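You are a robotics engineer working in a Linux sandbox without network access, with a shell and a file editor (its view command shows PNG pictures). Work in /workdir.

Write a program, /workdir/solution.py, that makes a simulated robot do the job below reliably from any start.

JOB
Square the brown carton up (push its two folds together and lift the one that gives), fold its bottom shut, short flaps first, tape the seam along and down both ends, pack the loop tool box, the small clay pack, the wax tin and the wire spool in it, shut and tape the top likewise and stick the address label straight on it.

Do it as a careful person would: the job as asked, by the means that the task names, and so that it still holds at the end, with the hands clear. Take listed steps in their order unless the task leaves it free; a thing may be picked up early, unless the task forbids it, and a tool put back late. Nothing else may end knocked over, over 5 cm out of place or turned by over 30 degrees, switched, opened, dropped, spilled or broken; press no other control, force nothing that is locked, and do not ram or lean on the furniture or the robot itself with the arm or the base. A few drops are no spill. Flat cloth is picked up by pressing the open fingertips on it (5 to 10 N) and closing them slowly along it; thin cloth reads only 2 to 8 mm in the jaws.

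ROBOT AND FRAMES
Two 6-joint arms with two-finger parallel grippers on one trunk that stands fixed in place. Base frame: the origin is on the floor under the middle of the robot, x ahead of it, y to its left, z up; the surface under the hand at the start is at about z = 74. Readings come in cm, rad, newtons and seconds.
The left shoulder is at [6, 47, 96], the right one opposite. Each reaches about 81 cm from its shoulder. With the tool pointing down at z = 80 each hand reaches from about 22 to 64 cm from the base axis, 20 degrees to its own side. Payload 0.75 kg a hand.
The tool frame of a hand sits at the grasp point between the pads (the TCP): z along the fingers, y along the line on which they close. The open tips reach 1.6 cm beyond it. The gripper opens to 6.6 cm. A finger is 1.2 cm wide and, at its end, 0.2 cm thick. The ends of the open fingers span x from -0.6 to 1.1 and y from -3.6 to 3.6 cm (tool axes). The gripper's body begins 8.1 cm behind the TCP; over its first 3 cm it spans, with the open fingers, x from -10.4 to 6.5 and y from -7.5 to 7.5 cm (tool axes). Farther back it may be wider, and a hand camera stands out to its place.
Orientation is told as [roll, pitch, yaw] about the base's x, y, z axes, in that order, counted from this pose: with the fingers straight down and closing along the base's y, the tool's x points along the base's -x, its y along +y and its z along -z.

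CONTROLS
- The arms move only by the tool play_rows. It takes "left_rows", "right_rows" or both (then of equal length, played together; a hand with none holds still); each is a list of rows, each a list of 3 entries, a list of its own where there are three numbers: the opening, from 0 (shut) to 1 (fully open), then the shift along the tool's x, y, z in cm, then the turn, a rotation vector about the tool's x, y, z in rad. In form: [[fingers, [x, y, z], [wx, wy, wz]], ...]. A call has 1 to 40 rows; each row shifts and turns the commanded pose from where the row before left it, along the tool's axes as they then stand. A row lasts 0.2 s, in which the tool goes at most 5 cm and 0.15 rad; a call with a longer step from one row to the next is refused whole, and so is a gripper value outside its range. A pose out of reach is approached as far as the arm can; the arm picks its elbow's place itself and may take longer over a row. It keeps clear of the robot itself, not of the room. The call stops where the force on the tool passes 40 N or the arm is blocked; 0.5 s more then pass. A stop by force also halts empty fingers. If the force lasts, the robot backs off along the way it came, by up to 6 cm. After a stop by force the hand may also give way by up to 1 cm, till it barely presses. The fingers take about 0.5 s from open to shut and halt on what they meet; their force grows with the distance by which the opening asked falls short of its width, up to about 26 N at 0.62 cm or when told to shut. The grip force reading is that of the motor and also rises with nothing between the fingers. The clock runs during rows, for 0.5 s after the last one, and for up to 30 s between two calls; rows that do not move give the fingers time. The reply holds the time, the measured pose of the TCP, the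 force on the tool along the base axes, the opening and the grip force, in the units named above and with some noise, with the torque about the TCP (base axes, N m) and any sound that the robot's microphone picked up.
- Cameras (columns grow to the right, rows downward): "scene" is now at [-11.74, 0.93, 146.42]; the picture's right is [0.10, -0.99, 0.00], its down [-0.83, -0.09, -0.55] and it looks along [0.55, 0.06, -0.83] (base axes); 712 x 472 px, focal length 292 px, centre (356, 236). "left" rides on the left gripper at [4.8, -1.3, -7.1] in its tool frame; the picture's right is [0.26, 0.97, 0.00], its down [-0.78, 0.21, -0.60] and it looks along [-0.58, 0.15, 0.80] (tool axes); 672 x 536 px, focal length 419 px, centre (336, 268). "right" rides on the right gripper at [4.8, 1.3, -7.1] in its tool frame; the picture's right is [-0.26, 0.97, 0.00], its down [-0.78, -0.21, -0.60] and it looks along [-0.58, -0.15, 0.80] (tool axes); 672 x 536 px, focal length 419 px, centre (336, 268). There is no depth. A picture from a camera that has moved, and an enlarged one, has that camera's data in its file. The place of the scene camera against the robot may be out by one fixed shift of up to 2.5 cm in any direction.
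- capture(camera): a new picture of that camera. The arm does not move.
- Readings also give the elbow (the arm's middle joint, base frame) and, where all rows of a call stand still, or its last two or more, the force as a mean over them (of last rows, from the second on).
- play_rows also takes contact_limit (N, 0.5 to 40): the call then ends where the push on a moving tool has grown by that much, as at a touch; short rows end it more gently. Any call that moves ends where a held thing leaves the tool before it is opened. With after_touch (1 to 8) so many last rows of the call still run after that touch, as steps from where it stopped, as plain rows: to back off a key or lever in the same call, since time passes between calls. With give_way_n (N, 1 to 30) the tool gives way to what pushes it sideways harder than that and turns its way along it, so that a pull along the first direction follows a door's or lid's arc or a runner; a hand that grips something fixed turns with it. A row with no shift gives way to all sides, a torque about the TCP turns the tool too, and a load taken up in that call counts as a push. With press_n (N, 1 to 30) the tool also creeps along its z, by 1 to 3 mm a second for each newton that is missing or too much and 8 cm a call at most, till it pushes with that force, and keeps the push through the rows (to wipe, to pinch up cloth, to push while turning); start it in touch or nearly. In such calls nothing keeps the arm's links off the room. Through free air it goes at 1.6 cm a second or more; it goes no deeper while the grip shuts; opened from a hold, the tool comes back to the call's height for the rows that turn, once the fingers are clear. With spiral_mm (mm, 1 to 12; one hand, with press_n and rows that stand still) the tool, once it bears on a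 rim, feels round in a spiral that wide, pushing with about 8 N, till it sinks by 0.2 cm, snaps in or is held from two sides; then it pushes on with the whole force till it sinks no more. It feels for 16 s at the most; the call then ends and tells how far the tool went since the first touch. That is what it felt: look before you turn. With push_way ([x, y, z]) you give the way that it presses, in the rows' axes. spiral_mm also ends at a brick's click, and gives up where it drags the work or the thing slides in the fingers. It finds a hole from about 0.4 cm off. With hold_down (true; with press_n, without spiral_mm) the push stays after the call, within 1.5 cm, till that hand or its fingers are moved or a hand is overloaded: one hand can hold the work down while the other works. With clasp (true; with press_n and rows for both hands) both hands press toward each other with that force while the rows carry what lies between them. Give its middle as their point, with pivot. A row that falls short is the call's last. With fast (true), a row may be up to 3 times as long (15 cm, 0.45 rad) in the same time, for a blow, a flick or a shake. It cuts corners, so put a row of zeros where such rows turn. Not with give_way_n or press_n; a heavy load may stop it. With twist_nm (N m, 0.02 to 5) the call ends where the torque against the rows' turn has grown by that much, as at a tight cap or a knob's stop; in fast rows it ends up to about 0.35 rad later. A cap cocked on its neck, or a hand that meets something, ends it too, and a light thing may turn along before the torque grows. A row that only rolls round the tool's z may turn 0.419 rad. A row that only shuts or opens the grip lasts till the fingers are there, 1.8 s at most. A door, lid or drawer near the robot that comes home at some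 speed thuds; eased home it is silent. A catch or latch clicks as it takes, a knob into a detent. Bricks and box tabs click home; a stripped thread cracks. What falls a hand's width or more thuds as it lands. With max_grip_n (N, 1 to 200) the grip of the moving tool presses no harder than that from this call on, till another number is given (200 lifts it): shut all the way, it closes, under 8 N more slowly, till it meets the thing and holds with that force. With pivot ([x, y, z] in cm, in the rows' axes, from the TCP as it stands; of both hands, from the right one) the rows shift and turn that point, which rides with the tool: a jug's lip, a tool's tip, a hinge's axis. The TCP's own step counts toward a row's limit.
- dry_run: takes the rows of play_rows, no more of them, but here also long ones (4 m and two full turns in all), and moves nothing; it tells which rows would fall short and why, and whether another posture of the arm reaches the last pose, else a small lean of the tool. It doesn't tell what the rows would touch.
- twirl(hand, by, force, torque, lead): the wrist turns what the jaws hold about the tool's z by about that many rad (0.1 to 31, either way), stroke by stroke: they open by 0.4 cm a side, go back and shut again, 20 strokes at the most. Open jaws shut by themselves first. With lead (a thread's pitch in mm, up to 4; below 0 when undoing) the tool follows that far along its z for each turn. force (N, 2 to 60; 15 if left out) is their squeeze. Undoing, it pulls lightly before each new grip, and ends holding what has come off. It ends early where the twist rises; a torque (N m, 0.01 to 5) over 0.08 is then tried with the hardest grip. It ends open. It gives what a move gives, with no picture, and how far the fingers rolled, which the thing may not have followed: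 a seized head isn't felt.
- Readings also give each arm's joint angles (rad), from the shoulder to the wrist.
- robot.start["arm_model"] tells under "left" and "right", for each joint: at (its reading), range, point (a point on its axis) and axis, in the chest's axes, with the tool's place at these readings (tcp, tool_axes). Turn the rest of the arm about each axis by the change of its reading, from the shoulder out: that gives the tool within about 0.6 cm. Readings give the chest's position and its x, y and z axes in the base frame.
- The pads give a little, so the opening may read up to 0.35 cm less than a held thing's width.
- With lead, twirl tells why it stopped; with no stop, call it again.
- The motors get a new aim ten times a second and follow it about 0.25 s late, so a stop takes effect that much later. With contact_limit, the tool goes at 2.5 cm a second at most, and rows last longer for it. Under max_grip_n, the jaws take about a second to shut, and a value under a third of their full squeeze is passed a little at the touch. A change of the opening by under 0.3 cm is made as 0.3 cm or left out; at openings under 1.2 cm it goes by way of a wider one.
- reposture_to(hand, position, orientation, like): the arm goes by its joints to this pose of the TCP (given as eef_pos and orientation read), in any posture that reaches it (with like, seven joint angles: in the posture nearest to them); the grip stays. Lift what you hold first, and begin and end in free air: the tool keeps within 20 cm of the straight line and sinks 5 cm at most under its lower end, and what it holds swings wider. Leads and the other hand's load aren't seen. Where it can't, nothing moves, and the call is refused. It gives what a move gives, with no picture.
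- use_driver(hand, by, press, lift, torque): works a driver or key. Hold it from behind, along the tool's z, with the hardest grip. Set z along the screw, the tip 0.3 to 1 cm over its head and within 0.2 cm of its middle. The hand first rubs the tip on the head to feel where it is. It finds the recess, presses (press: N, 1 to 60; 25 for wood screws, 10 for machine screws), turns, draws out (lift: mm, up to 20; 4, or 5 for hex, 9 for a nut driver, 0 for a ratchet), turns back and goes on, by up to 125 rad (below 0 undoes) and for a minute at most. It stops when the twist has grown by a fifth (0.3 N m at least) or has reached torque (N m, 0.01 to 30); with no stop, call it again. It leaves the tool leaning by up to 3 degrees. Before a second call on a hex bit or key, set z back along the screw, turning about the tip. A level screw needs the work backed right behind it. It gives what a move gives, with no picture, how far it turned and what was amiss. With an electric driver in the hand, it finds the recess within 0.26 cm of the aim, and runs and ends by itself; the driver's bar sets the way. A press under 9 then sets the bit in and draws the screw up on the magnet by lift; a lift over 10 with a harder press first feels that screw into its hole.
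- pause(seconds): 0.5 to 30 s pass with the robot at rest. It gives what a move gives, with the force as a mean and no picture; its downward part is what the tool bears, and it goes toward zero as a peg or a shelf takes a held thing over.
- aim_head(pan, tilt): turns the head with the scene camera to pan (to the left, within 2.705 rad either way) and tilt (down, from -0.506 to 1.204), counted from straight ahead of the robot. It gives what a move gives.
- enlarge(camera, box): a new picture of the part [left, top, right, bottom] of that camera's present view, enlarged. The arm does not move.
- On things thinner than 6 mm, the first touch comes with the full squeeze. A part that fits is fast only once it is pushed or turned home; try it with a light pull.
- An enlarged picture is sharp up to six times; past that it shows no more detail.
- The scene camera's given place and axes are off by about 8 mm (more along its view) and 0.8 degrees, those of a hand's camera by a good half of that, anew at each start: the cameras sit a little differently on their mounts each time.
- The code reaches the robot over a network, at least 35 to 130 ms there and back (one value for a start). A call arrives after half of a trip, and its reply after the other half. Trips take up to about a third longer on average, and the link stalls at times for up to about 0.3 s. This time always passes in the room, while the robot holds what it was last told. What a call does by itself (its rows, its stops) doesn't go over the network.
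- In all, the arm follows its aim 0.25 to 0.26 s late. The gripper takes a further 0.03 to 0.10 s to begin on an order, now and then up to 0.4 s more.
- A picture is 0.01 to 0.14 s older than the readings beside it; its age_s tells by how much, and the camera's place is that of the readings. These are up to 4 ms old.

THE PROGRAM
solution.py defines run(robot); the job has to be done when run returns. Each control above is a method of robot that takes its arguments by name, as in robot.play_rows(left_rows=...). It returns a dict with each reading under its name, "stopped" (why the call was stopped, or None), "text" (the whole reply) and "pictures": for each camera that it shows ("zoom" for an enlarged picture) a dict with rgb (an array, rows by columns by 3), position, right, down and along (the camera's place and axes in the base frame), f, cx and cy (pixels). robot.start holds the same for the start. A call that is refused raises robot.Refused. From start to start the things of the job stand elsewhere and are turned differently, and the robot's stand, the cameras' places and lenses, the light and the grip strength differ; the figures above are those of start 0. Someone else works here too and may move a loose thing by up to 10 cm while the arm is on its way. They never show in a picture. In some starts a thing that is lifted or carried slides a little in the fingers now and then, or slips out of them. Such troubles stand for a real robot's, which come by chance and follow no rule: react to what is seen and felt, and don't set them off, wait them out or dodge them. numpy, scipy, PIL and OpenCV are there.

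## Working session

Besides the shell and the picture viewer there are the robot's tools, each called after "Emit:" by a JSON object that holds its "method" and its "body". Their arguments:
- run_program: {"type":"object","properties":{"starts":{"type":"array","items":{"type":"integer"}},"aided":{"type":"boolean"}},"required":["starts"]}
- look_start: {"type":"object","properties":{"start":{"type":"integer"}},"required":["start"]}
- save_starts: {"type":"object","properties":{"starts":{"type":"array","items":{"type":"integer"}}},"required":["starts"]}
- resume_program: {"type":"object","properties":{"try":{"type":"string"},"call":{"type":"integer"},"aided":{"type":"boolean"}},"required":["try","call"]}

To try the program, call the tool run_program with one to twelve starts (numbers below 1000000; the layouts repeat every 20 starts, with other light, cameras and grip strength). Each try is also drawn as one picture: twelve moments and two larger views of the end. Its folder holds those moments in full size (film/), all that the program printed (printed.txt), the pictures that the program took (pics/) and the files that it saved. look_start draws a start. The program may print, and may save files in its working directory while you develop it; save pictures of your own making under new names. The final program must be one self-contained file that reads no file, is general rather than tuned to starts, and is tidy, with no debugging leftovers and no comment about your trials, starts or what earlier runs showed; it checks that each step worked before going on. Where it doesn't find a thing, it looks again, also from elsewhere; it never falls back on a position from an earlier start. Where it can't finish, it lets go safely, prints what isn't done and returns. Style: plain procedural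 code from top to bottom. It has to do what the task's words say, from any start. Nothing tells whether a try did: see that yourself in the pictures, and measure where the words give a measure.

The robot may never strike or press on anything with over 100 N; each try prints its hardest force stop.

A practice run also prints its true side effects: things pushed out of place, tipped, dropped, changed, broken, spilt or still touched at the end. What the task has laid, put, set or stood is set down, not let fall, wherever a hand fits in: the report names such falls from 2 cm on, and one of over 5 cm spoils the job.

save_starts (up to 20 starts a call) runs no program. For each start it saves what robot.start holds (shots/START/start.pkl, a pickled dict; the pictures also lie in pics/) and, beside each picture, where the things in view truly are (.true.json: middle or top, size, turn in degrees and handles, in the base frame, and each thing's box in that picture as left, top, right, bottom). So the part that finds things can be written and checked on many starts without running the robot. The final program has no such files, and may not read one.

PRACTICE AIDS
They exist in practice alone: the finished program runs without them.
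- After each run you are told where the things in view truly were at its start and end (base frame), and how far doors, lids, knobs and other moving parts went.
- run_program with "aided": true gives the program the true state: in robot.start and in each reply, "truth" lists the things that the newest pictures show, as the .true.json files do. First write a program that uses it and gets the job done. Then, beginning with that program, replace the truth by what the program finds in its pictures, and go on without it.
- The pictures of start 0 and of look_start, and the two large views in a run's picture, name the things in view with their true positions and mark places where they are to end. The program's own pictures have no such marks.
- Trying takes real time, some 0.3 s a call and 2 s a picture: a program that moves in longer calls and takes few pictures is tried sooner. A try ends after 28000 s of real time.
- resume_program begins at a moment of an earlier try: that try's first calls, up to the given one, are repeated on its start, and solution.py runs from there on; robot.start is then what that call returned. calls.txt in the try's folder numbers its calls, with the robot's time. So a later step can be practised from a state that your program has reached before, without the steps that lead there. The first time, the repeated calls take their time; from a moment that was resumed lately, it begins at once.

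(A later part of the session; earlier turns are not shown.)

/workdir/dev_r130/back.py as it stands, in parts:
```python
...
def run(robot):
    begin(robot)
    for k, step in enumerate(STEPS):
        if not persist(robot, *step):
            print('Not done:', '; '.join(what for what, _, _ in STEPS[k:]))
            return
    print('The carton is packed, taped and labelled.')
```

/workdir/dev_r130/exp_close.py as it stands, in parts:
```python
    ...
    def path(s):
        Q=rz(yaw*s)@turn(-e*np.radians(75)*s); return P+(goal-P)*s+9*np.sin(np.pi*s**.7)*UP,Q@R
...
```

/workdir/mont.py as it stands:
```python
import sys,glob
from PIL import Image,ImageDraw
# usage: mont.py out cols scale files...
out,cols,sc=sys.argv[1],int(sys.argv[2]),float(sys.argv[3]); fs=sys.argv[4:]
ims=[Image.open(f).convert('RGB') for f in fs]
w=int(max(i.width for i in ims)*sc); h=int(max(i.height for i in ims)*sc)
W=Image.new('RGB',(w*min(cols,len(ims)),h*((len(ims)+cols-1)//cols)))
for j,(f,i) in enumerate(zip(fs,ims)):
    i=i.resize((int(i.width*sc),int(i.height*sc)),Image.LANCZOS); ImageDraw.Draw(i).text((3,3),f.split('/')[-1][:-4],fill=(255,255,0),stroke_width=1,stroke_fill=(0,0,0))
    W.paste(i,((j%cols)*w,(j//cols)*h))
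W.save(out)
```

View /workdir/v/a.png

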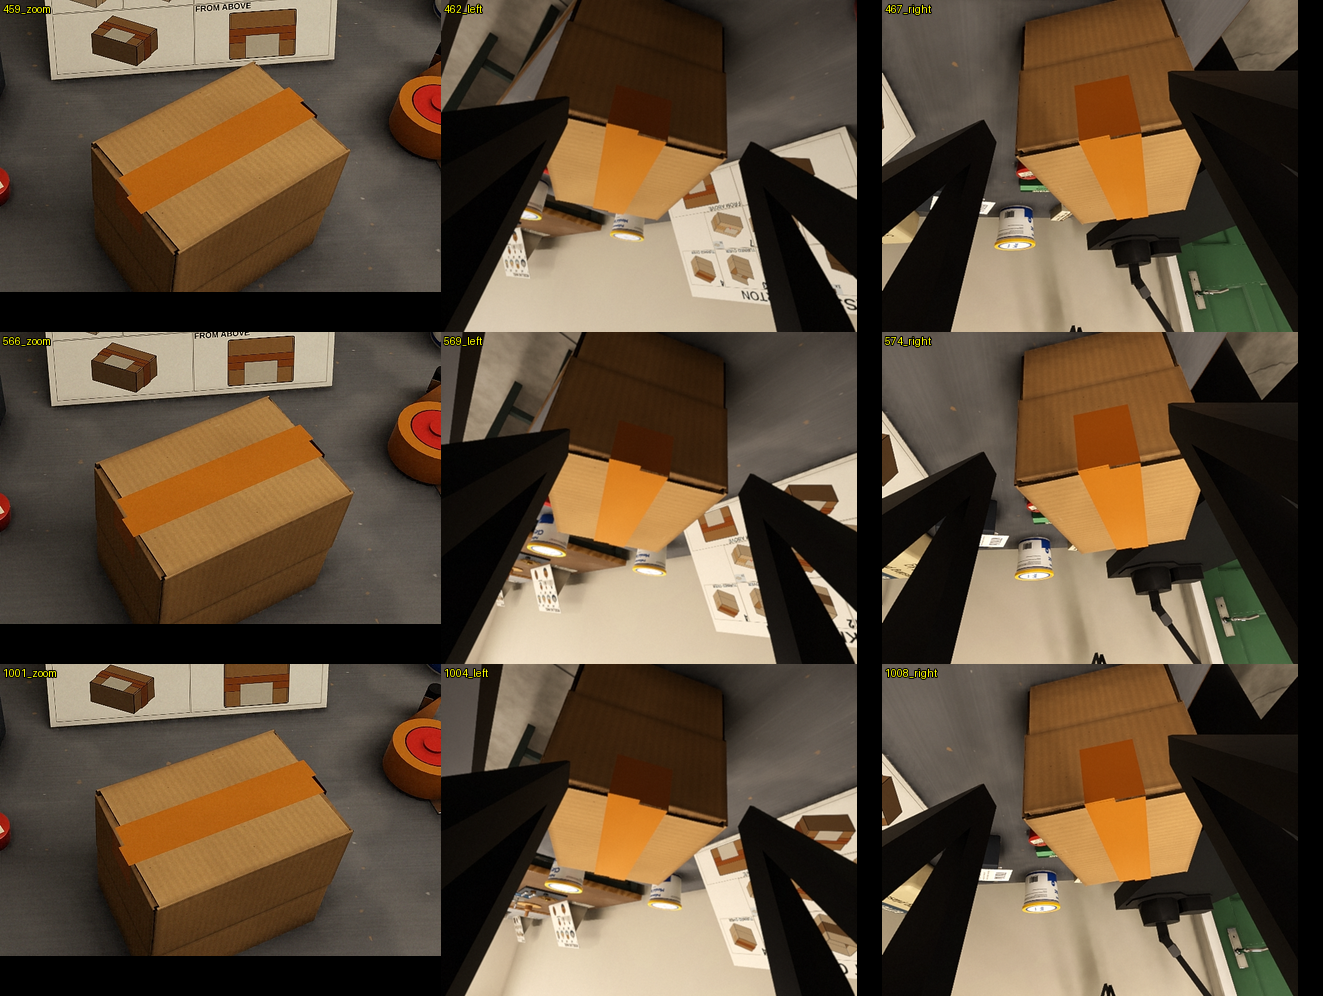

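```bash
cd /workdir; cat > /tmp/checks.py <<'E'
import os,re,sys,glob
def checks(run):
    fs=sorted([f for f in os.listdir(run+'/pics') if f.endswith('.png')],key=lambda f:int(f.split('_')[0]))
    out=[]
    for i in range(len(fs)-3):
        k=[f.split('_')[1][:-4] for f in fs[i:i+4]]; n=[int(f.split('_')[0]) for f in fs[i:i+4]]
        if k==['zoom','zoom','left','right'] and n[1]==n[0]+1 and n[0]>300: out.append([run+'/pics/'+f for f in fs[i+1:i+4]])
    return out
if __name__=='__main__':
    for r in sorted(glob.glob('runs/131_*')):
        print(r,[c[0].split('/')[-1][:-9] for c in checks(r)])
E
python3 /tmp/checks.py; cat runs/131_start104/pics/462_left.json; sed -n 100,152p dev/vision.py
```

```text
runs/131_start100 ['415', '801']
runs/131_start101 ['422', '793']
runs/131_start102 ['403', '780']
runs/131_start103 ['394', '772']
runs/131_start104 ['459', '566', '677', '782', '889', '1001']
runs/131_start105 ['415', '788', '886', '988', '1102', '1202', '1317']
runs/131_start106 ['430', '542', '651', '764']
runs/131_start107 ['413', '760', '850', '939']
runs/131_start108 ['431', '542', '659', '772', '885', '994', '1384']
runs/131_start109 ['378', '746', '842', '951']
runs/131_start110 ['459', '890', '983', '1077', '1171', '1265', '1358']
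runs/131_start111 ['417', '847']
{"position": [21.81, 8.85, 102.47], "right": [0.7442, 0.6653, -0.0592], "down": [0.3189, -0.2761, 0.9066], "along": [0.5868, -0.6937, -0.4176], "f": 419.3, "cx": 336.0, "cy": 268.0, "age_s": 0.083}    for corners in solids:
        uv = np.clip(project(shot, corners) - 0.5, -3000, 3000)
        cv2.fillConvexPoly(image, cv2.convexHull((16 * uv).astype(np.int32)), value, shift=4)
    return image


def covered(shot, image, solids, covers=()):
    """The sum and the mean of an image over the outlines of some solids, less those of some others."""
    mask = paint(shot, paint(shot, np.zeros(image.shape, np.uint8), solids, 1), covers, 0)
    mean = cv2.mean(image, mask)[0]
    return mean * cv2.countNonZero(mask), mean


def balanced(shot):
    """The picture in units of the grey table's colour."""
    grid = np.stack(np.meshgrid(np.arange(30, 62), np.arange(-40, 42), TABLE), -1).reshape(-1, 3)
    rgb = cv2.GaussianBlur(shot['rgb'].astype(np.float32), (0, 0), 0.8)
    uv = project(shot, grid).astype(int)
    some = rgb[tuple(uv[((uv >= 0) & (uv < rgb.shape[1::-1])).all(1)].T[::-1])]
    grey = some[np.ptp(some, axis=1) < 0.28 * some.mean(1)]
    if len(grey) < 20:
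        return rgb / 90
    level = grey.mean(1)
    return rgb / np.median(grey[np.abs(level / np.percentile(level, 72, method='nearest') - 1.05) < 0.2], axis=0)


def ramp(image, low, high):
    return np.clip(2 * (image - low) / (high - low) - 1, -1, 1).astype(np.float32)


def colours(shot):
    """For each colour, an image that runs from -1 where it is surely absent to 1 where it surely is."""
    if 'colours' not in shot:
        rgb = balanced(shot)
        level = rgb.mean(2)
        r, g, b = np.moveaxis(rgb / (level[..., None] + 0.15), 2, 0)
        bright, warm = ramp(level, 1.35, 1.75), ramp(r - b, 0.12, 0.28)
        red, green = ramp(r - 1.7 * g, 0, 0.5), ramp(g - np.maximum(r, b), 0.1, 0.3)
        blue = np.minimum(ramp(b - np.maximum(r, g), 0.15, 0.45), ramp(rgb[..., 2], 0.4, 0.8))
        shot['colours'] = dict(
            red=np.maximum(red, np.minimum(bright, 0)), green=np.maximum(green, np.minimum(bright, 0)),
            blue=np.maximum(blue, np.minimum(bright, 0)),
            orange=np.maximum(ramp(r - b, 0.85, 1.2), -np.clip((level - 0.3) / 0.25, 0.1, 1)),
            cream=np.minimum(np.maximum(bright, np.minimum(warm, 0.5)), -np.maximum(green, ramp(r - 2.2 * g, 0, 0.5))),
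            white=np.minimum(ramp(level, 0.4, 2), ramp(r - b, 0.6, 0.3)),
            pale=np.minimum(np.minimum(ramp(r - b, 0.6, 0.4), -green), ramp(shot['rgb'].mean(2), 40, 80)),
            yellow=np.minimum(ramp(g - b, 0.5, 0.8), ramp(r - g, 0.6, 0.4)),
            brown=np.maximum(ramp(r - b, 0.2, 0.5), -np.clip((level - 0.35) / 0.25, 0.1, 1)),
            shades=np.dstack([np.log(level + 0.1), 0.7 * (r - b)]))
    return shot['colours']


# ---------------------------------------------------------------- the flat carton and the calibration
```

```bash
cd /workdir; python3 - <<'E'
import sys,subprocess; sys.path.insert(0,'/tmp')
from checks import checks
fs=[]
for r,idx in ((105,[1]),(106,[0]),(107,[1]),(108,[0]),(109,[1]),(110,[1])):
    c=checks(f'runs/131_start{r}')
    for i in idx: fs+=c[i]
subprocess.run(['python3','mont.py','v/a.png','6','0.45']+fs)
E
```

```text
(no output)
```

View /workdir/v/a.png

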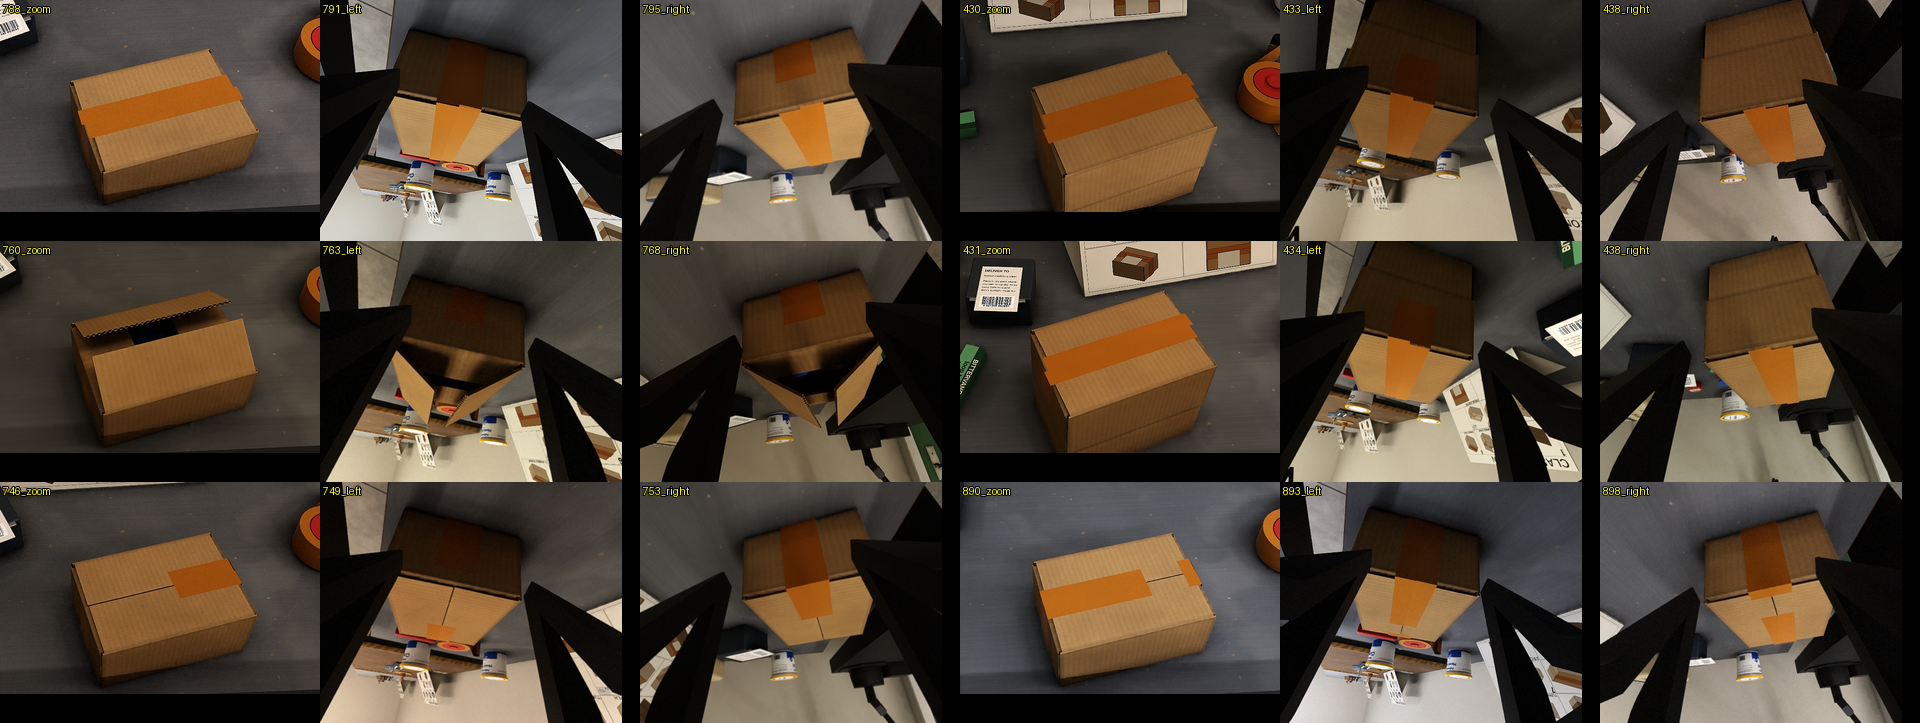

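```bash
cd /workdir; python3 - <<'E'
import sys,subprocess; sys.path.insert(0,'/tmp')
from checks import checks
fs=[]
for r,idx in ((105,[2,3,4,6]),(110,[2,3,4,6])):
    c=checks(f'runs/131_start{r}')
    for i in idx: fs+=c[i]
subprocess.run(['python3','mont.py','v/a.png','6','0.42']+fs)
E
for r in 105 106 107 108 109 110; do echo $r; cut -c1-160 runs/131_start$r/printed.txt | head -12; done
```

```text
105
Not done: tape the top; put the label on; rub it down, straight; leave the tape gun lying in its place
106
While trying to square the carton up: stopped in row 16 (right hand): the force on the tool passed its limit at 40 N (the readings are from after the stop); the
Not done: turn it over; spread its long flaps; pack the loop tool box; pack the clay pack; pack the wire spool; pack the wax tin; fold the top's short flaps; fo
107
While trying to tape the top: the tape gun has slid in the jaws
The carton is packed, taped and labelled.
108
While trying to pack the clay pack: the clay pack has been moved
The carton is packed, taped and labelled.
109
The carton is packed, taped and labelled.
110
While trying to square the carton up: stopped in row 32 (right hand): the force on the tool passed its limit at 62 N (the readings are from after the stop); the
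While trying to pack the clay pack: the clay pack has been moved
Not done: tape the top; put the label on; rub it down, straight; leave the tape gun lying in its place
```

View /workdir/v/a.png

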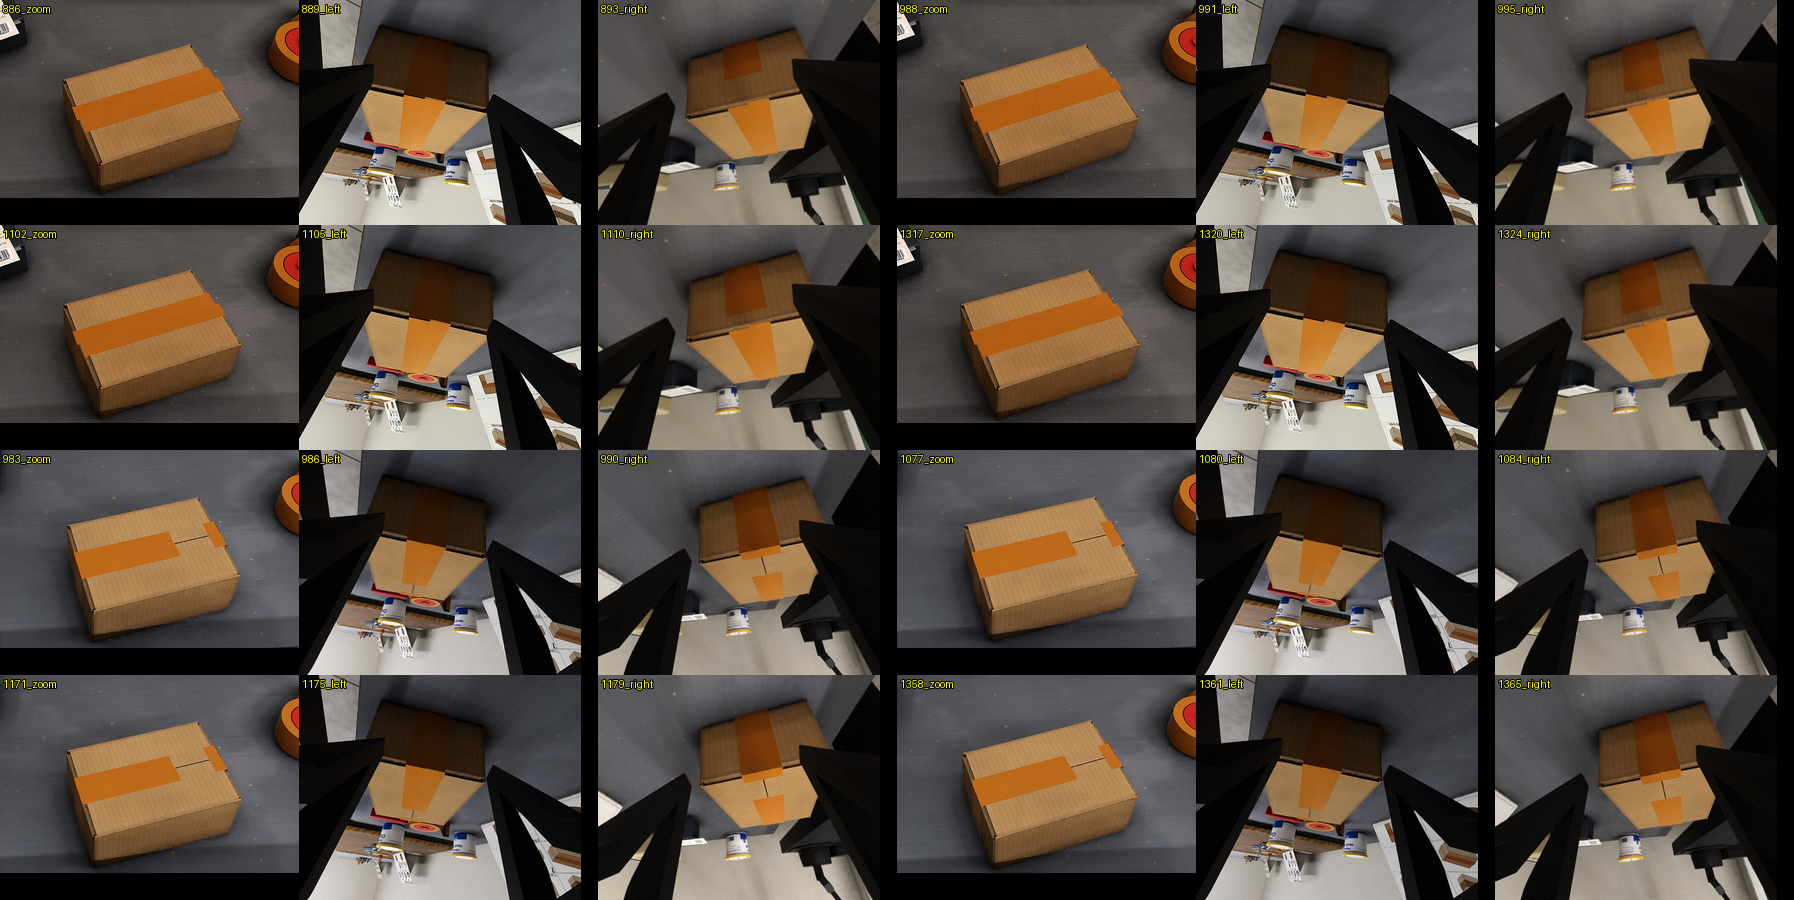

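```bash
cd /workdir; cat dev/hooks.py; cat tl.sh lg.sh
```

```text
from dbg import *
import vision,job,front,back
from back import *
N={'loop tool box':'loop tool box','clay pack':'small clay pack','wire spool':'wire spool','wax tin':'wax tin','label':'address label','gun':'red tape gun'}
RB=[None]
def save(shot,tag,draw=lambda im:0):
    name=f'{RB[0].n:04d}_{tag}'.replace(' ','')
    keep({k:v for k,v in shot.items() if k!='colours'},name); im=shot['rgb'][:,:,::-1].copy(); draw(im)
    os.makedirs('o',exist_ok=True); cv2.imwrite(f'o/{name}.jpg',im)
def DEBUG(robot,tag,*a,**k):
    robot=RB[0]; n=f'[{robot.n}]'
    if tag=='item':
        name,q,shot,*more=a; base=name.replace(' there',''); t=S['things'].get('handle' if base=='gun' else base); tr=T.get(N[base])
        log(n,name,f'{q:.2f}',*[f'{x:.2f}' for x in more],t and vec(*t[:3]).round(1),tr and t and ('err',(vec(*t[:2])-tr['centre'][:2]).round(1),round((t[2]-tr['yaw']+45)%90-45)))
        if 'tool' in shot or q<.6: save(shot,name,lambda im:t and cv2.polylines(im,[cv2.convexHull(project(shot,solid(t,7.5*(base=='label'))).astype(np.int32))],True,(255,255,0)))
    elif tag=='carton':
        s,e,b,shot=a; d={''.join(w[0] for w in m[13:].replace(' flap','').split()):round(t['now']) for m,t in T.items() if 'now' in t and 'carton' in m}
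        log(n,'carton',s.round(1),f'{e:.2f} {b:.2f}',' '.join(f'{k}{v}' for k,v in d.items() if k[1]!='w' or k=='lw'))
        save(shot,'carton',lambda im:[cv2.circle(im,(int(u),int(v)),1,(255,255,0),-1) for u,v in carton_edges(shot,carton_panels(s,S.get('stance','lying')))[0]])
    elif tag in('grasp','goal','note'): log(n,tag,*[np.round(x,1) if not isinstance(x,str) else x for x in a])
    elif tag=='packed': save(a[1],'packed'); log('packed',a[0],round(a[2],3),{n:round(covered(a[1],np.float32(colours(a[1])[v[3]]>.5),[solid((*S['carton'][:3],14,19,0,4),4)])[1],3) for n,v in PACKING.items()},T.get(N[a[0]],{}).get('centre'))
    elif tag=='gun':
        m,shots,fits=a; x,sc=max(fits,key=lambda f:f[1]); place,stn=x[:3],x[3:].round(); p,R=gun_pose(place,*stn); tr=T.get('red tape gun')
        log(n,'gun',f'{m:.2f}',stn,place.round(1),'next',round(max([f[1] for f in fits if f[0][4]!=stn[1] or abs(f[0][3]-stn[0])>20],default=0)/(sc+1e-6),2),*(('err',(p+R@vec(-4.68,1.57,-.6)-tr['centre']).round(1),tr['yaw'],tr.get('tilt')) if tr else ()))
        for shot in shots: save(shot,'gun'+'SH'['tool' in shot],lambda im:[cv2.polylines(im,[cv2.convexHull(np.clip(project(shot,p+part@R.T),-3000,3000).astype(np.int32))],True,(255,255,0)) for part in GUN])
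    elif tag=='gunfilm':
        if S.get('gunfilm'): save(close_up(robot,vec(50,-45,TABLE+14),26),'film')
    elif tag=='lay':
        if S.get('gunfilm'):
            log('   lay',pose('right')[0].round(0),'e',(pose('right')[0]-S['right']['aim'][0]).round(1),'F',force('right').round(0),width('right'))
            if S['gun stance'][1]==90 and (S['right']['aim'][0][2]<88 or 95<S['right']['aim'][0][2]<98): save(close_up(robot,vec(50,-45,TABLE+14),26),'film')
    elif tag=='picture': save(a[0],'pic')
    elif tag=='label': save(a[0],'lab'); tr=T.get('address label'); k=T.get('brown carton'); log(n,'label true',tr and (tr['centre'],tr['yaw']),k and k['yaw'])
    elif tag=='film': save(close_up(robot,a[0],16),'film'); tr=T.get('address label'); log(n,'film',tr and (tr['centre'],tr['yaw']))
    elif tag=='mishap':
        log(n,'MISHAP',a[0]); st(n+' at',*HANDS); log('where',' < '.join(f'{f.name}:{f.lineno}' for f in traceback.extract_tb(a[0].__traceback__)[:0:-1] if f.name not in('play','send','move','shift','g')))
        if 'overview' in S: save(close_up(robot,vec(40,0,TABLE+8),34),'mishap')
    elif tag=='tape':
        r=roller_place(box_at(S['carton']),0); r=roller_place(box_at(S['carton']),pried()*(-1 if r[0]>15 and r[2]<0 else 1))
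        log(n,'tape',a[0] if isinstance(a[0],str) else a[0][:3].round(1),'r',r.round(1),'F',force('right').round(0),'L',force('left').round(0),'w',width('right'),'q',joints('right').round(1),S['read']['right_grasp_force'])
        if S.get('film'):
            c,u,w=box_at(S['carton']); save(take(robot,'right'),'g'); save(close_up(robot,c+r[0]*u-11*u+4*UP,16),'t'); g=T.get('red tape gun'); k=T.get('brown carton inside')
            if g and k: log('   true gun',(np.array([u,w,UP])@(vec(*g['centre'])-c)+vec(11.35,0,0)).round(1),g['yaw'],'carton',(np.array([u,w,UP])@(vec(*k['top'])-c)).round(1),k['yaw'],'roll',(np.array([u,w,UP])@(pose('right')[0]+pose('right')[1]@SLANT.T@ROLL-c)+vec(11.35,0,0)).round(1),'handle',g.get('handles') and (np.array([u,w,UP])@(vec(*g['handles'][0])-c)+vec(11.35,0,0)).round(1),'tilt',g.get('tilt'),'tcp',(np.array([u,w,UP])@(pose('right')[0]-c)+vec(11.35,0,0)).round(1))

    elif tag=='width': log('width',width(a[0])) if abs(width(a[0])-.3)>.12 else 0
    elif k.get('quiet'): pass
    else: st(f'{n} {tag}',*a) if a else None
vision.DEBUG=job.DEBUG=front.DEBUG=back.DEBUG=DEBUG
def drive(robot,steps=None,until=99,count=99,again=False,**more):
    steps=steps or STEPS; first_step=0
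    if robot.start.get('time_s',1)!=0:
        cks=[(int(k),pickle.load(open(f'/workdir/runs/{src}/ck_{k}.pkl','rb'))) for src,k,*_ in map(str.split,open('/workdir/resume.txt').read().strip().split('\n'))]
        k,(n,state,t,tt)=min(cks,key=lambda c:abs(c[1][1]['read']['time_s']-robot.start['time_s'])); first_step=k+1-again
        robot=Counter(robot,n); S.clear(); S.update(state,heard=[]); T.update(t); TT.update(tt)
    else:
        robot=Counter(robot); begin(robot); T.update({t['name']:t for t in robot.start.get('truth',[])}); TT.update(T)
        S['variant']=int(robot.start['left_eef_pos'][0]*100)%2
    RB[0]=robot; S.update(more); until=min(until,first_step+count-1)
    try:
        for k,step in list(enumerate(steps))[first_step:until+1]:
            S['step']=k; ok=persist(robot,*step)
            pickle.dump((robot.n,S,T,TT),open(f'ck_{k}.pkl','wb')); pickle.dump(REC,open('rec.pkl','wb'))
            log('==','done' if ok else 'FAILED',k,step[0],'tries',S['attempt']+1,'call',robot.n,'t',S['read']['time_s'],*(('gun',TT['red tape gun']['centre'][:2],TT['red tape gun']['yaw']) if k in(1,7,17) and 'red tape gun' in TT else ()))
            if not ok: print('FAILED',step[0]); break
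    except Exception:
        log(traceback.format_exc()); print('EXC',traceback.format_exc()[-300:])
def drop(robot):
    rng=np.random.default_rng(int(S['read']['time_s']*10)); take_gun(robot); box=box_at(S['carton'])
    if rng.random()<.7:
        path=line(S['right']['aim'],roller_pose(box,*[(-8,7,-8),(-5,-5,-32)][rng.integers(2)])[:2]); play(robot,{'right':path[:rng.integers(1,len(path)+1)]})
    hold('right',None); grip(robot,'right',1,4); recover(robot); log('dropped'); return True
DROP=('drop',drop,2)
#!/bin/bash
# tl.sh run : taping summary
for d in runs/$1; do echo -n "${d##*start}: "; grep -a "note slant\|note tint\|MISHAP\|== .* tape\|tape wall\|tape cut" $d/log.txt | python3 -c "
import sys,re
o=[]
for l in sys.stdin:
    n=[float(x) for x in re.findall(r'-?\d+\.?\d*',l.split(']',1)[-1] if l[0]=='[' else l)]
    if 'slant' in l: o.append(f's{n[0]:.0f}/{-n[1]-3.2:.1f}')
    elif 'tint' in l: o.append('['+''.join('#' if x>1.2 else '.' for x in n)+']')
    elif 'tape wall' in l: o.append('W'+re.search(r' w ([\d.]+)',l)[1]); g=n[-1]
    elif 'MISHAP' in l and ('gun' in l or 'roller' in l or 'reach' in l): o.append('!'+l.split('MISHAP')[1].strip()[4:34]+'!')
    elif l.startswith('=='): o.append(f'| g{g:.0f} '+l.split()[1]+' '+l.split('gun')[-1].strip()+'\n   ')
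print(*o[:90])"; done
#!/bin/bash
# lg.sh [run glob] [grep -v pattern] : compact log
d=$(ls -d /workdir/runs/${1:-*} | sort -V | tail -1); echo $d
grep -v "^ *File\|~~~\|^Traceback\|^    \|held thing left${2:+\\|$2}" $d/log.txt | sed 's/  */ /g; s/ q \[.*//; s/ er \[[^]]*\]//; s/array//g' | cut -c1-${CUT:-150} | awk '/heard/{printf "%s", $0; next}1' | sed "s/ TEXT \['heard://g; s/'\]//g" | tail -${TAIL:-200}
```

```bash
cd /workdir; cat dev/motion.py
```

```text
import re
from contextlib import suppress
from functools import partial
from itertools import product

import cv2
import numpy as np
from scipy.ndimage import map_coordinates
from scipy.optimize import least_squares
from scipy.spatial.transform import Rotation as Rot
from scipy.stats import theilslopes

HANDS = ('left', 'right')
TABLE = 74.0
UP = np.array([0.0, 0.0, 1.0])
DOWN = np.diag([-1.0, 1.0, -1.0])
SHOULDER = {'left': np.array([6.0, 47.0, 96.0]), 'right': np.array([6.0, -47.0, 96.0])}
PARK = {'left': np.array([25.0, 55.0, 110.0]), 'right': np.array([25.0, -55.0, 110.0])}
SIGN = {'left': -1, 'right': 1}
Q_LOW = np.array([-3.054, -1.815, 0.035, -3.054, -1.8326, -3.054])
Q_HIGH = np.array([3.054, 1.2217, 3.1067, 3.054, 2.199, 3.054])
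HAND_LENGTH = 19.97
TIP = np.array([0.25, 0.0, 1.56])
STIFFNESS = np.array([140.0, 290.0, 450.0, 65.0, 180.0, 20.0])
SAG = np.radians([0.0, 0.19, 0.075, 0.55, 0.25, 0.0])
FRICTION = np.radians([0.17, 0.35, 0.25, 0.26, 0.22, 0.18])
LOAD_FRICTION = np.radians([0.0, 0.085, 0.06, 0.0, 0.0, 0.0])
S = {}


class Mishap(Exception):
    """Something did not go as planned; the step may be tried again."""


# ---------------------------------------------------------------- geometry

def first(row):
    return row[0]


def vec(*v):
    return np.array(v, float)


def unit(v):
    return np.asarray(v, float) / np.linalg.norm(v)


def turn(v):
    return Rot.from_rotvec(np.asarray(v, float)).as_matrix()


def rotvec(R):
    return Rot.from_matrix(R).as_rotvec()


def cos_sin(degrees):
    return np.cos(np.radians(degrees)), np.sin(np.radians(degrees))


def rx(degrees):
    c, s = cos_sin(degrees)
    return np.array([[1, 0, 0], [0, c, -s], [0, s, c]])


def ry(degrees):
    c, s = cos_sin(degrees)
    return np.array([[c, 0, s], [0, 1, 0], [-s, 0, c]])


def rz(degrees):
    c, s = cos_sin(degrees)
    return np.array([[c, -s, 0], [s, c, 0], [0, 0, 1]])


def axes(z, x=None, y=None):
    """The rotation with the given z axis whose x (or y) axis is nearest to the given one."""
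    z = unit(z)
    if x is None:
        x = np.cross(y, z)
    x = unit(np.asarray(x, float) - z * np.dot(x, z))
    return np.stack([x, np.cross(z, x), z], 1)


# ---------------------------------------------------------------- the arms

def links(hand, q):
    """Joint axes, elbow, wrist and the tool's axes."""
    s, d = SIGN[hand], np.degrees(q)
    upper = rz(s * d[0]) @ ry(d[1])
    fore = upper @ ry(d[2])
    rolled = fore @ rz(s * d[3])
    R = rolled @ ry(d[4]) @ rz(s * d[5])
    elbow = SHOULDER[hand] + upper @ vec(6, 0, 30)
    hinges = np.array([s * UP, upper[:, 1], upper[:, 1], s * fore[:, 2], rolled[:, 1], s * R[:, 2]])
    return hinges, elbow, elbow + 30 * fore[:, 2], R


def fk(hand, q):
    _, _, wrist, R = links(hand, q)
    return wrist + HAND_LENGTH * R[:, 2], R


def ik(hand, p, R, flip=1):
    """Joint angles for a pose, with the wrist bent to the side given by flip."""
    s = SIGN[hand]
    w = np.asarray(p) - HAND_LENGTH * R[:, 2] - SHOULDER[hand]
    upper, kink = np.hypot(6, 30), np.arctan2(6, 30)
    c = np.clip((w @ w - upper ** 2 - 900) / (60 * upper), -1, 1)
    bend = np.arccos(c)
    q0 = np.arctan2(w[1], w[0])
    q1 = np.arctan2(np.hypot(w[0], w[1]), w[2]) - np.arctan2(30 * np.sin(bend), upper + 30 * c) - kink
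    M = (rz(np.degrees(q0)) @ ry(np.degrees(q1 + bend + kink))).T @ R
    return vec(s * q0, q1, bend + kink, s * np.arctan2(flip * M[1, 2], flip * M[0, 2]),
               flip * np.arccos(np.clip(M[2, 2], -1, 1)), s * np.arctan2(flip * M[2, 1], -flip * M[2, 0]))


def slack(q):
    """How far a posture is from the joints' ends, the stretched arm and the straight wrist."""
    return min((q - Q_LOW).min(), (Q_HIGH - q).min(), q[2] - 0.45, abs(q[4]) - 0.15, 2.0 - q[4])


def ease(hand, path, flip=1):
    """The least slack along a path; below zero also where the wrist would have to spin round."""
    q = np.array([ik(hand, *point[:2], flip) for point in path])
    return min(min(slack(a) for a in q), 1 - np.abs(np.diff(q, axis=0)).max(initial=0))


def leverage(hand, q, point):
    """Rows: the torque in N m at each joint for 1 N at the point."""
    hinges, elbow, wrist, _ = links(hand, q)
    roots = np.array([SHOULDER[hand], SHOULDER[hand], elbow, elbow, wrist, wrist])
    return np.cross(hinges, point - roots) / 100


def weight(hand, q):
    """The torque of the arm's own weight at each joint."""
    _, elbow, wrist, R = links(hand, q)
    parts = ((2, 7.8, 0.35 * SHOULDER[hand] + 0.65 * elbow), (3, 2.9, 0.6 * elbow + 0.4 * wrist),
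             (4, 3.9, 0.2 * elbow + 0.8 * wrist), (6, 7.8, wrist + R @ vec(-1, 0, 9)))
    return -sum(load * leverage(hand, q, centre)[:, 2] * (np.arange(6) < last) for last, load, centre in parts)


def note(reply):
    S['read'].update({key: value for key, value in reply.items() if key != 'pictures'})
    return reply


def read_pose(hand):
    r = S['read']
    return np.array(r[hand + '_eef_pos']), Rot.from_euler('xyz', r[hand + '_orientation']).as_matrix() @ DOWN


def read_joints(hand):
    return np.delete(S['read'][hand + '_joint angles'], 2)


def joints(hand):
    return read_joints(hand) + S[hand]['offset']


def pose(hand):
    return fk(hand, joints(hand))


def tip(hand):
    p, R = pose(hand)
    return p + R @ TIP


def width(hand):
    return S['read'][hand + '_width']


def begin(robot):
    S.clear()
    S.update(read={}, things={}, stance='lying')
    note(robot.start)
    for hand in HANDS:
        S[hand] = dict(offset=np.zeros(6), mount=np.zeros(6), grip=1.0)
        hold(hand, None)
        anchor(robot, hand)
        rest(hand)


def hold(hand, name, least=0):
    """Notes what a hand holds, and the width under which it has been lost."""
    S[hand].update(holds=name, least=least, load=None, contact=TIP)


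def rest(hand):
    """Takes the place where the arm stands for its aim."""
    arm = S[hand]
    arm.update(aim=pose(hand), q=joints(hand), way=np.zeros(6), trim=np.zeros(6), push=np.zeros(3), strain=np.zeros(6),
               goal=(*arm['sent'], arm['grip']))


def command(hand, q):
    """The pose to ask for so that the soft, rubbing joints come to rest at q, bearing their load and pushing as wanted."""
    arm = S[hand]
    p, R = fk(hand, q)
    strain = leverage(hand, q, p + R @ arm['contact']) @ arm['push'] / STIFFNESS
    if arm['load'] is not None:
        strain += arm['load'][0] * leverage(hand, q, p + R @ arm['load'][1])[:, 2] / STIFFNESS
    arm.update(way=np.clip(arm['way'] + (q - arm['q'] + strain - arm['strain']) / 0.004, -1, 1), q=q, strain=strain)
    torque = weight(hand, q)
    lead = arm['way'] * (FRICTION + LOAD_FRICTION * np.abs(torque)) - SAG * torque + strain + arm['trim']
    return fk(hand, q - arm['offset'] + lead)


def rebend(robot, hand, p, R, flip):
    """Goes to a pose high in free air, with the wrist bent to the given side."""
    arm, q = S[hand], ik(hand, p, R, flip) - S[hand]['offset']
    arm['sent'] = fk(hand, q)
    note(robot.reposture_to(hand=hand, position=arm['sent'][0].tolist(), like=np.insert(q, 2, 0).tolist(),
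                            orientation=Rot.from_matrix(arm['sent'][1] @ DOWN.T).as_euler('xyz').tolist()))
    rest(hand)


def swing(robot, hand, p, R):
    """Goes to a pose by the joints, through free air, never below the straight line."""
    arm = S[hand]
    start, goal = arm['q'], ik(hand, p, R, np.sign(arm['q'][4]))
    low, path = arm['aim'][0][2], []
    for t in np.linspace(0, 1, 2 + int(np.abs((goal - start) * vec(2, 2, 1.5, 1, 1, 1)).max() / 0.12))[1:]:
        place, facing = fk(hand, start + (goal - start) * t)
        place[2] = max(place[2], low + (p[2] - low) * t)
        path.append((place, facing))
    arm['trim'] = np.zeros(6)
    play(robot, {hand: path})


def park(robot, *hands):
    for hand in hands:
        if S[hand]['q'][4] < 0:
            rebend(robot, hand, PARK[hand], DOWN, 1)
        swing(robot, hand, PARK[hand], DOWN)


def line(a, b, step=2.0, angle=0.1, count=None):
    w = rotvec(a[1].T @ b[1])
    if count is None:
        count = int(max(1, np.ceil(np.linalg.norm(b[0] - a[0]) / step), np.ceil(np.linalg.norm(w) / angle)))
    return [(a[0] + (b[0] - a[0]) * t, a[1] @ turn(w * t)) for t in np.arange(1, count + 1) / count]


def play(robot, paths, **options):
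    """Leads the hands along lists of poses, in step with each other; a pose may carry an opening and a push."""
    hands, goals = tuple(paths) if options else HANDS, []
    for k in range(max(len(path) for path in paths.values())):
        for hand, path in paths.items():
            arm, point = S[hand], path[min(k, len(path) - 1)]
            arm.update(zip(('aim', 'grip', 'push'), (point[:2], *point[2:])))
            arm['goal'] = (*command(hand, ik(hand, *arm['aim'], np.sign(arm['q'][4]))), float(np.clip(arm['grip'], 0, 1)))
        goals.append({hand: S[hand]['goal'] for hand in hands})
    while goals:
        goals = goals[send(robot, goals, **options):]
        for hand in HANDS:
            if width(hand) < S[hand]['least']:
                lost = S[hand]['holds']
                hold(hand, None)
                raise Mishap(f'the {lost} is not in the {hand} hand')


def send(robot, goals, **options):
    """Plays as many goals as fit into one call and tells how many were reached."""
    trail, reached = {hand: [S[hand]['sent']] for hand in goals[0]}, []
    for k, goal in enumerate(goals):
        pieces = max(len(line(trail[hand][-1], goal[hand], 4.8, 0.145)) for hand in trail)
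        reached += [k] * (pieces - 1) + [k + 1]
        for hand in trail:
            trail[hand] += [(p, R, goal[hand][2]) for p, R in line(trail[hand][-1], goal[hand], count=pieces)]
    rows = {hand + '_rows': [[b[2], (a[1].T @ (b[0] - a[0])).tolist(), rotvec(a[1].T @ b[1]).tolist()]
                             for a, b in zip(poses, poses[1:41])] for hand, poses in trail.items()}
    reply = note(robot.play_rows(**rows, **options))
    why, last = reply['stopped'], min(40, len(reached))
    for hand in trail:
        S[hand]['sent'] = read_pose(hand) if why else trail[hand][last][:2]
    if why:
        row = re.search(r'row (\d+)', why)
        if not (row and 'left the tool' in why):
            raise Mishap(why)
        return min(reached[min(int(row[1]), last) - 1], len(goals) - 1)
    for hand in re.findall(r'(left|right) hand out of reach', reply['text']):
        anchor(robot, hand)
        if hand in trail and np.linalg.norm(S[hand]['sent'][0] - trail[hand][last][0]) > 3.5:
            raise Mishap(f'a pose is out of reach of the {hand} hand')
    return reached[last - 1]


def anchor(robot, hand):
    """Makes the commanded pose known again by sending the arm to where it stands."""
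    r, S[hand]['sent'] = S['read'], read_pose(hand)
    try:
        note(robot.reposture_to(hand=hand, position=list(r[hand + '_eef_pos']), orientation=list(r[hand + '_orientation']),
                                like=list(r[hand + '_joint angles'])))
    except robot.Refused:
        pass


def move(robot, hand, p, R=None, step=2.0):
    play(robot, {hand: line(S[hand]['aim'], (p, S[hand]['aim'][1] if R is None else R), step)})


def shift(robot, hand, d, step=2.0):
    move(robot, hand, S[hand]['aim'][0] + d, step=step)


def grip(robot, hand, opening, rows=2, **options):
    S[hand]['grip'] = opening
    play(robot, {hand: [S[hand]['aim']] * rows}, **options)


def press(robot, hand, push, rows=6):
    """Changes the force with which a hand pushes where it stands."""
    arm = S[hand]
    play(robot, {hand: [(*arm['aim'], arm['grip'], f) for f in np.linspace(arm['push'], push, rows + 1)[1:]]})


def settle(robot, *hands, within=0.15, times=3):
    """Trims the commands till the hands stand at their aims."""
    for _ in range(times):
        off = [h for h in hands if within < np.linalg.norm(pose(h)[0] - S[h]['aim'][0]) < 4]
        if not off:
            break
        for hand in off:
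            arm = S[hand]
            error = arm['q'] - joints(hand)
            worth = np.abs(error) > 0.0015
            arm['way'] = np.where(worth, np.sign(error), arm['way'])
            arm['trim'] = arm['trim'] + error * worth
        play(robot, {hand: [S[hand]['aim']] * 2 for hand in off})
```

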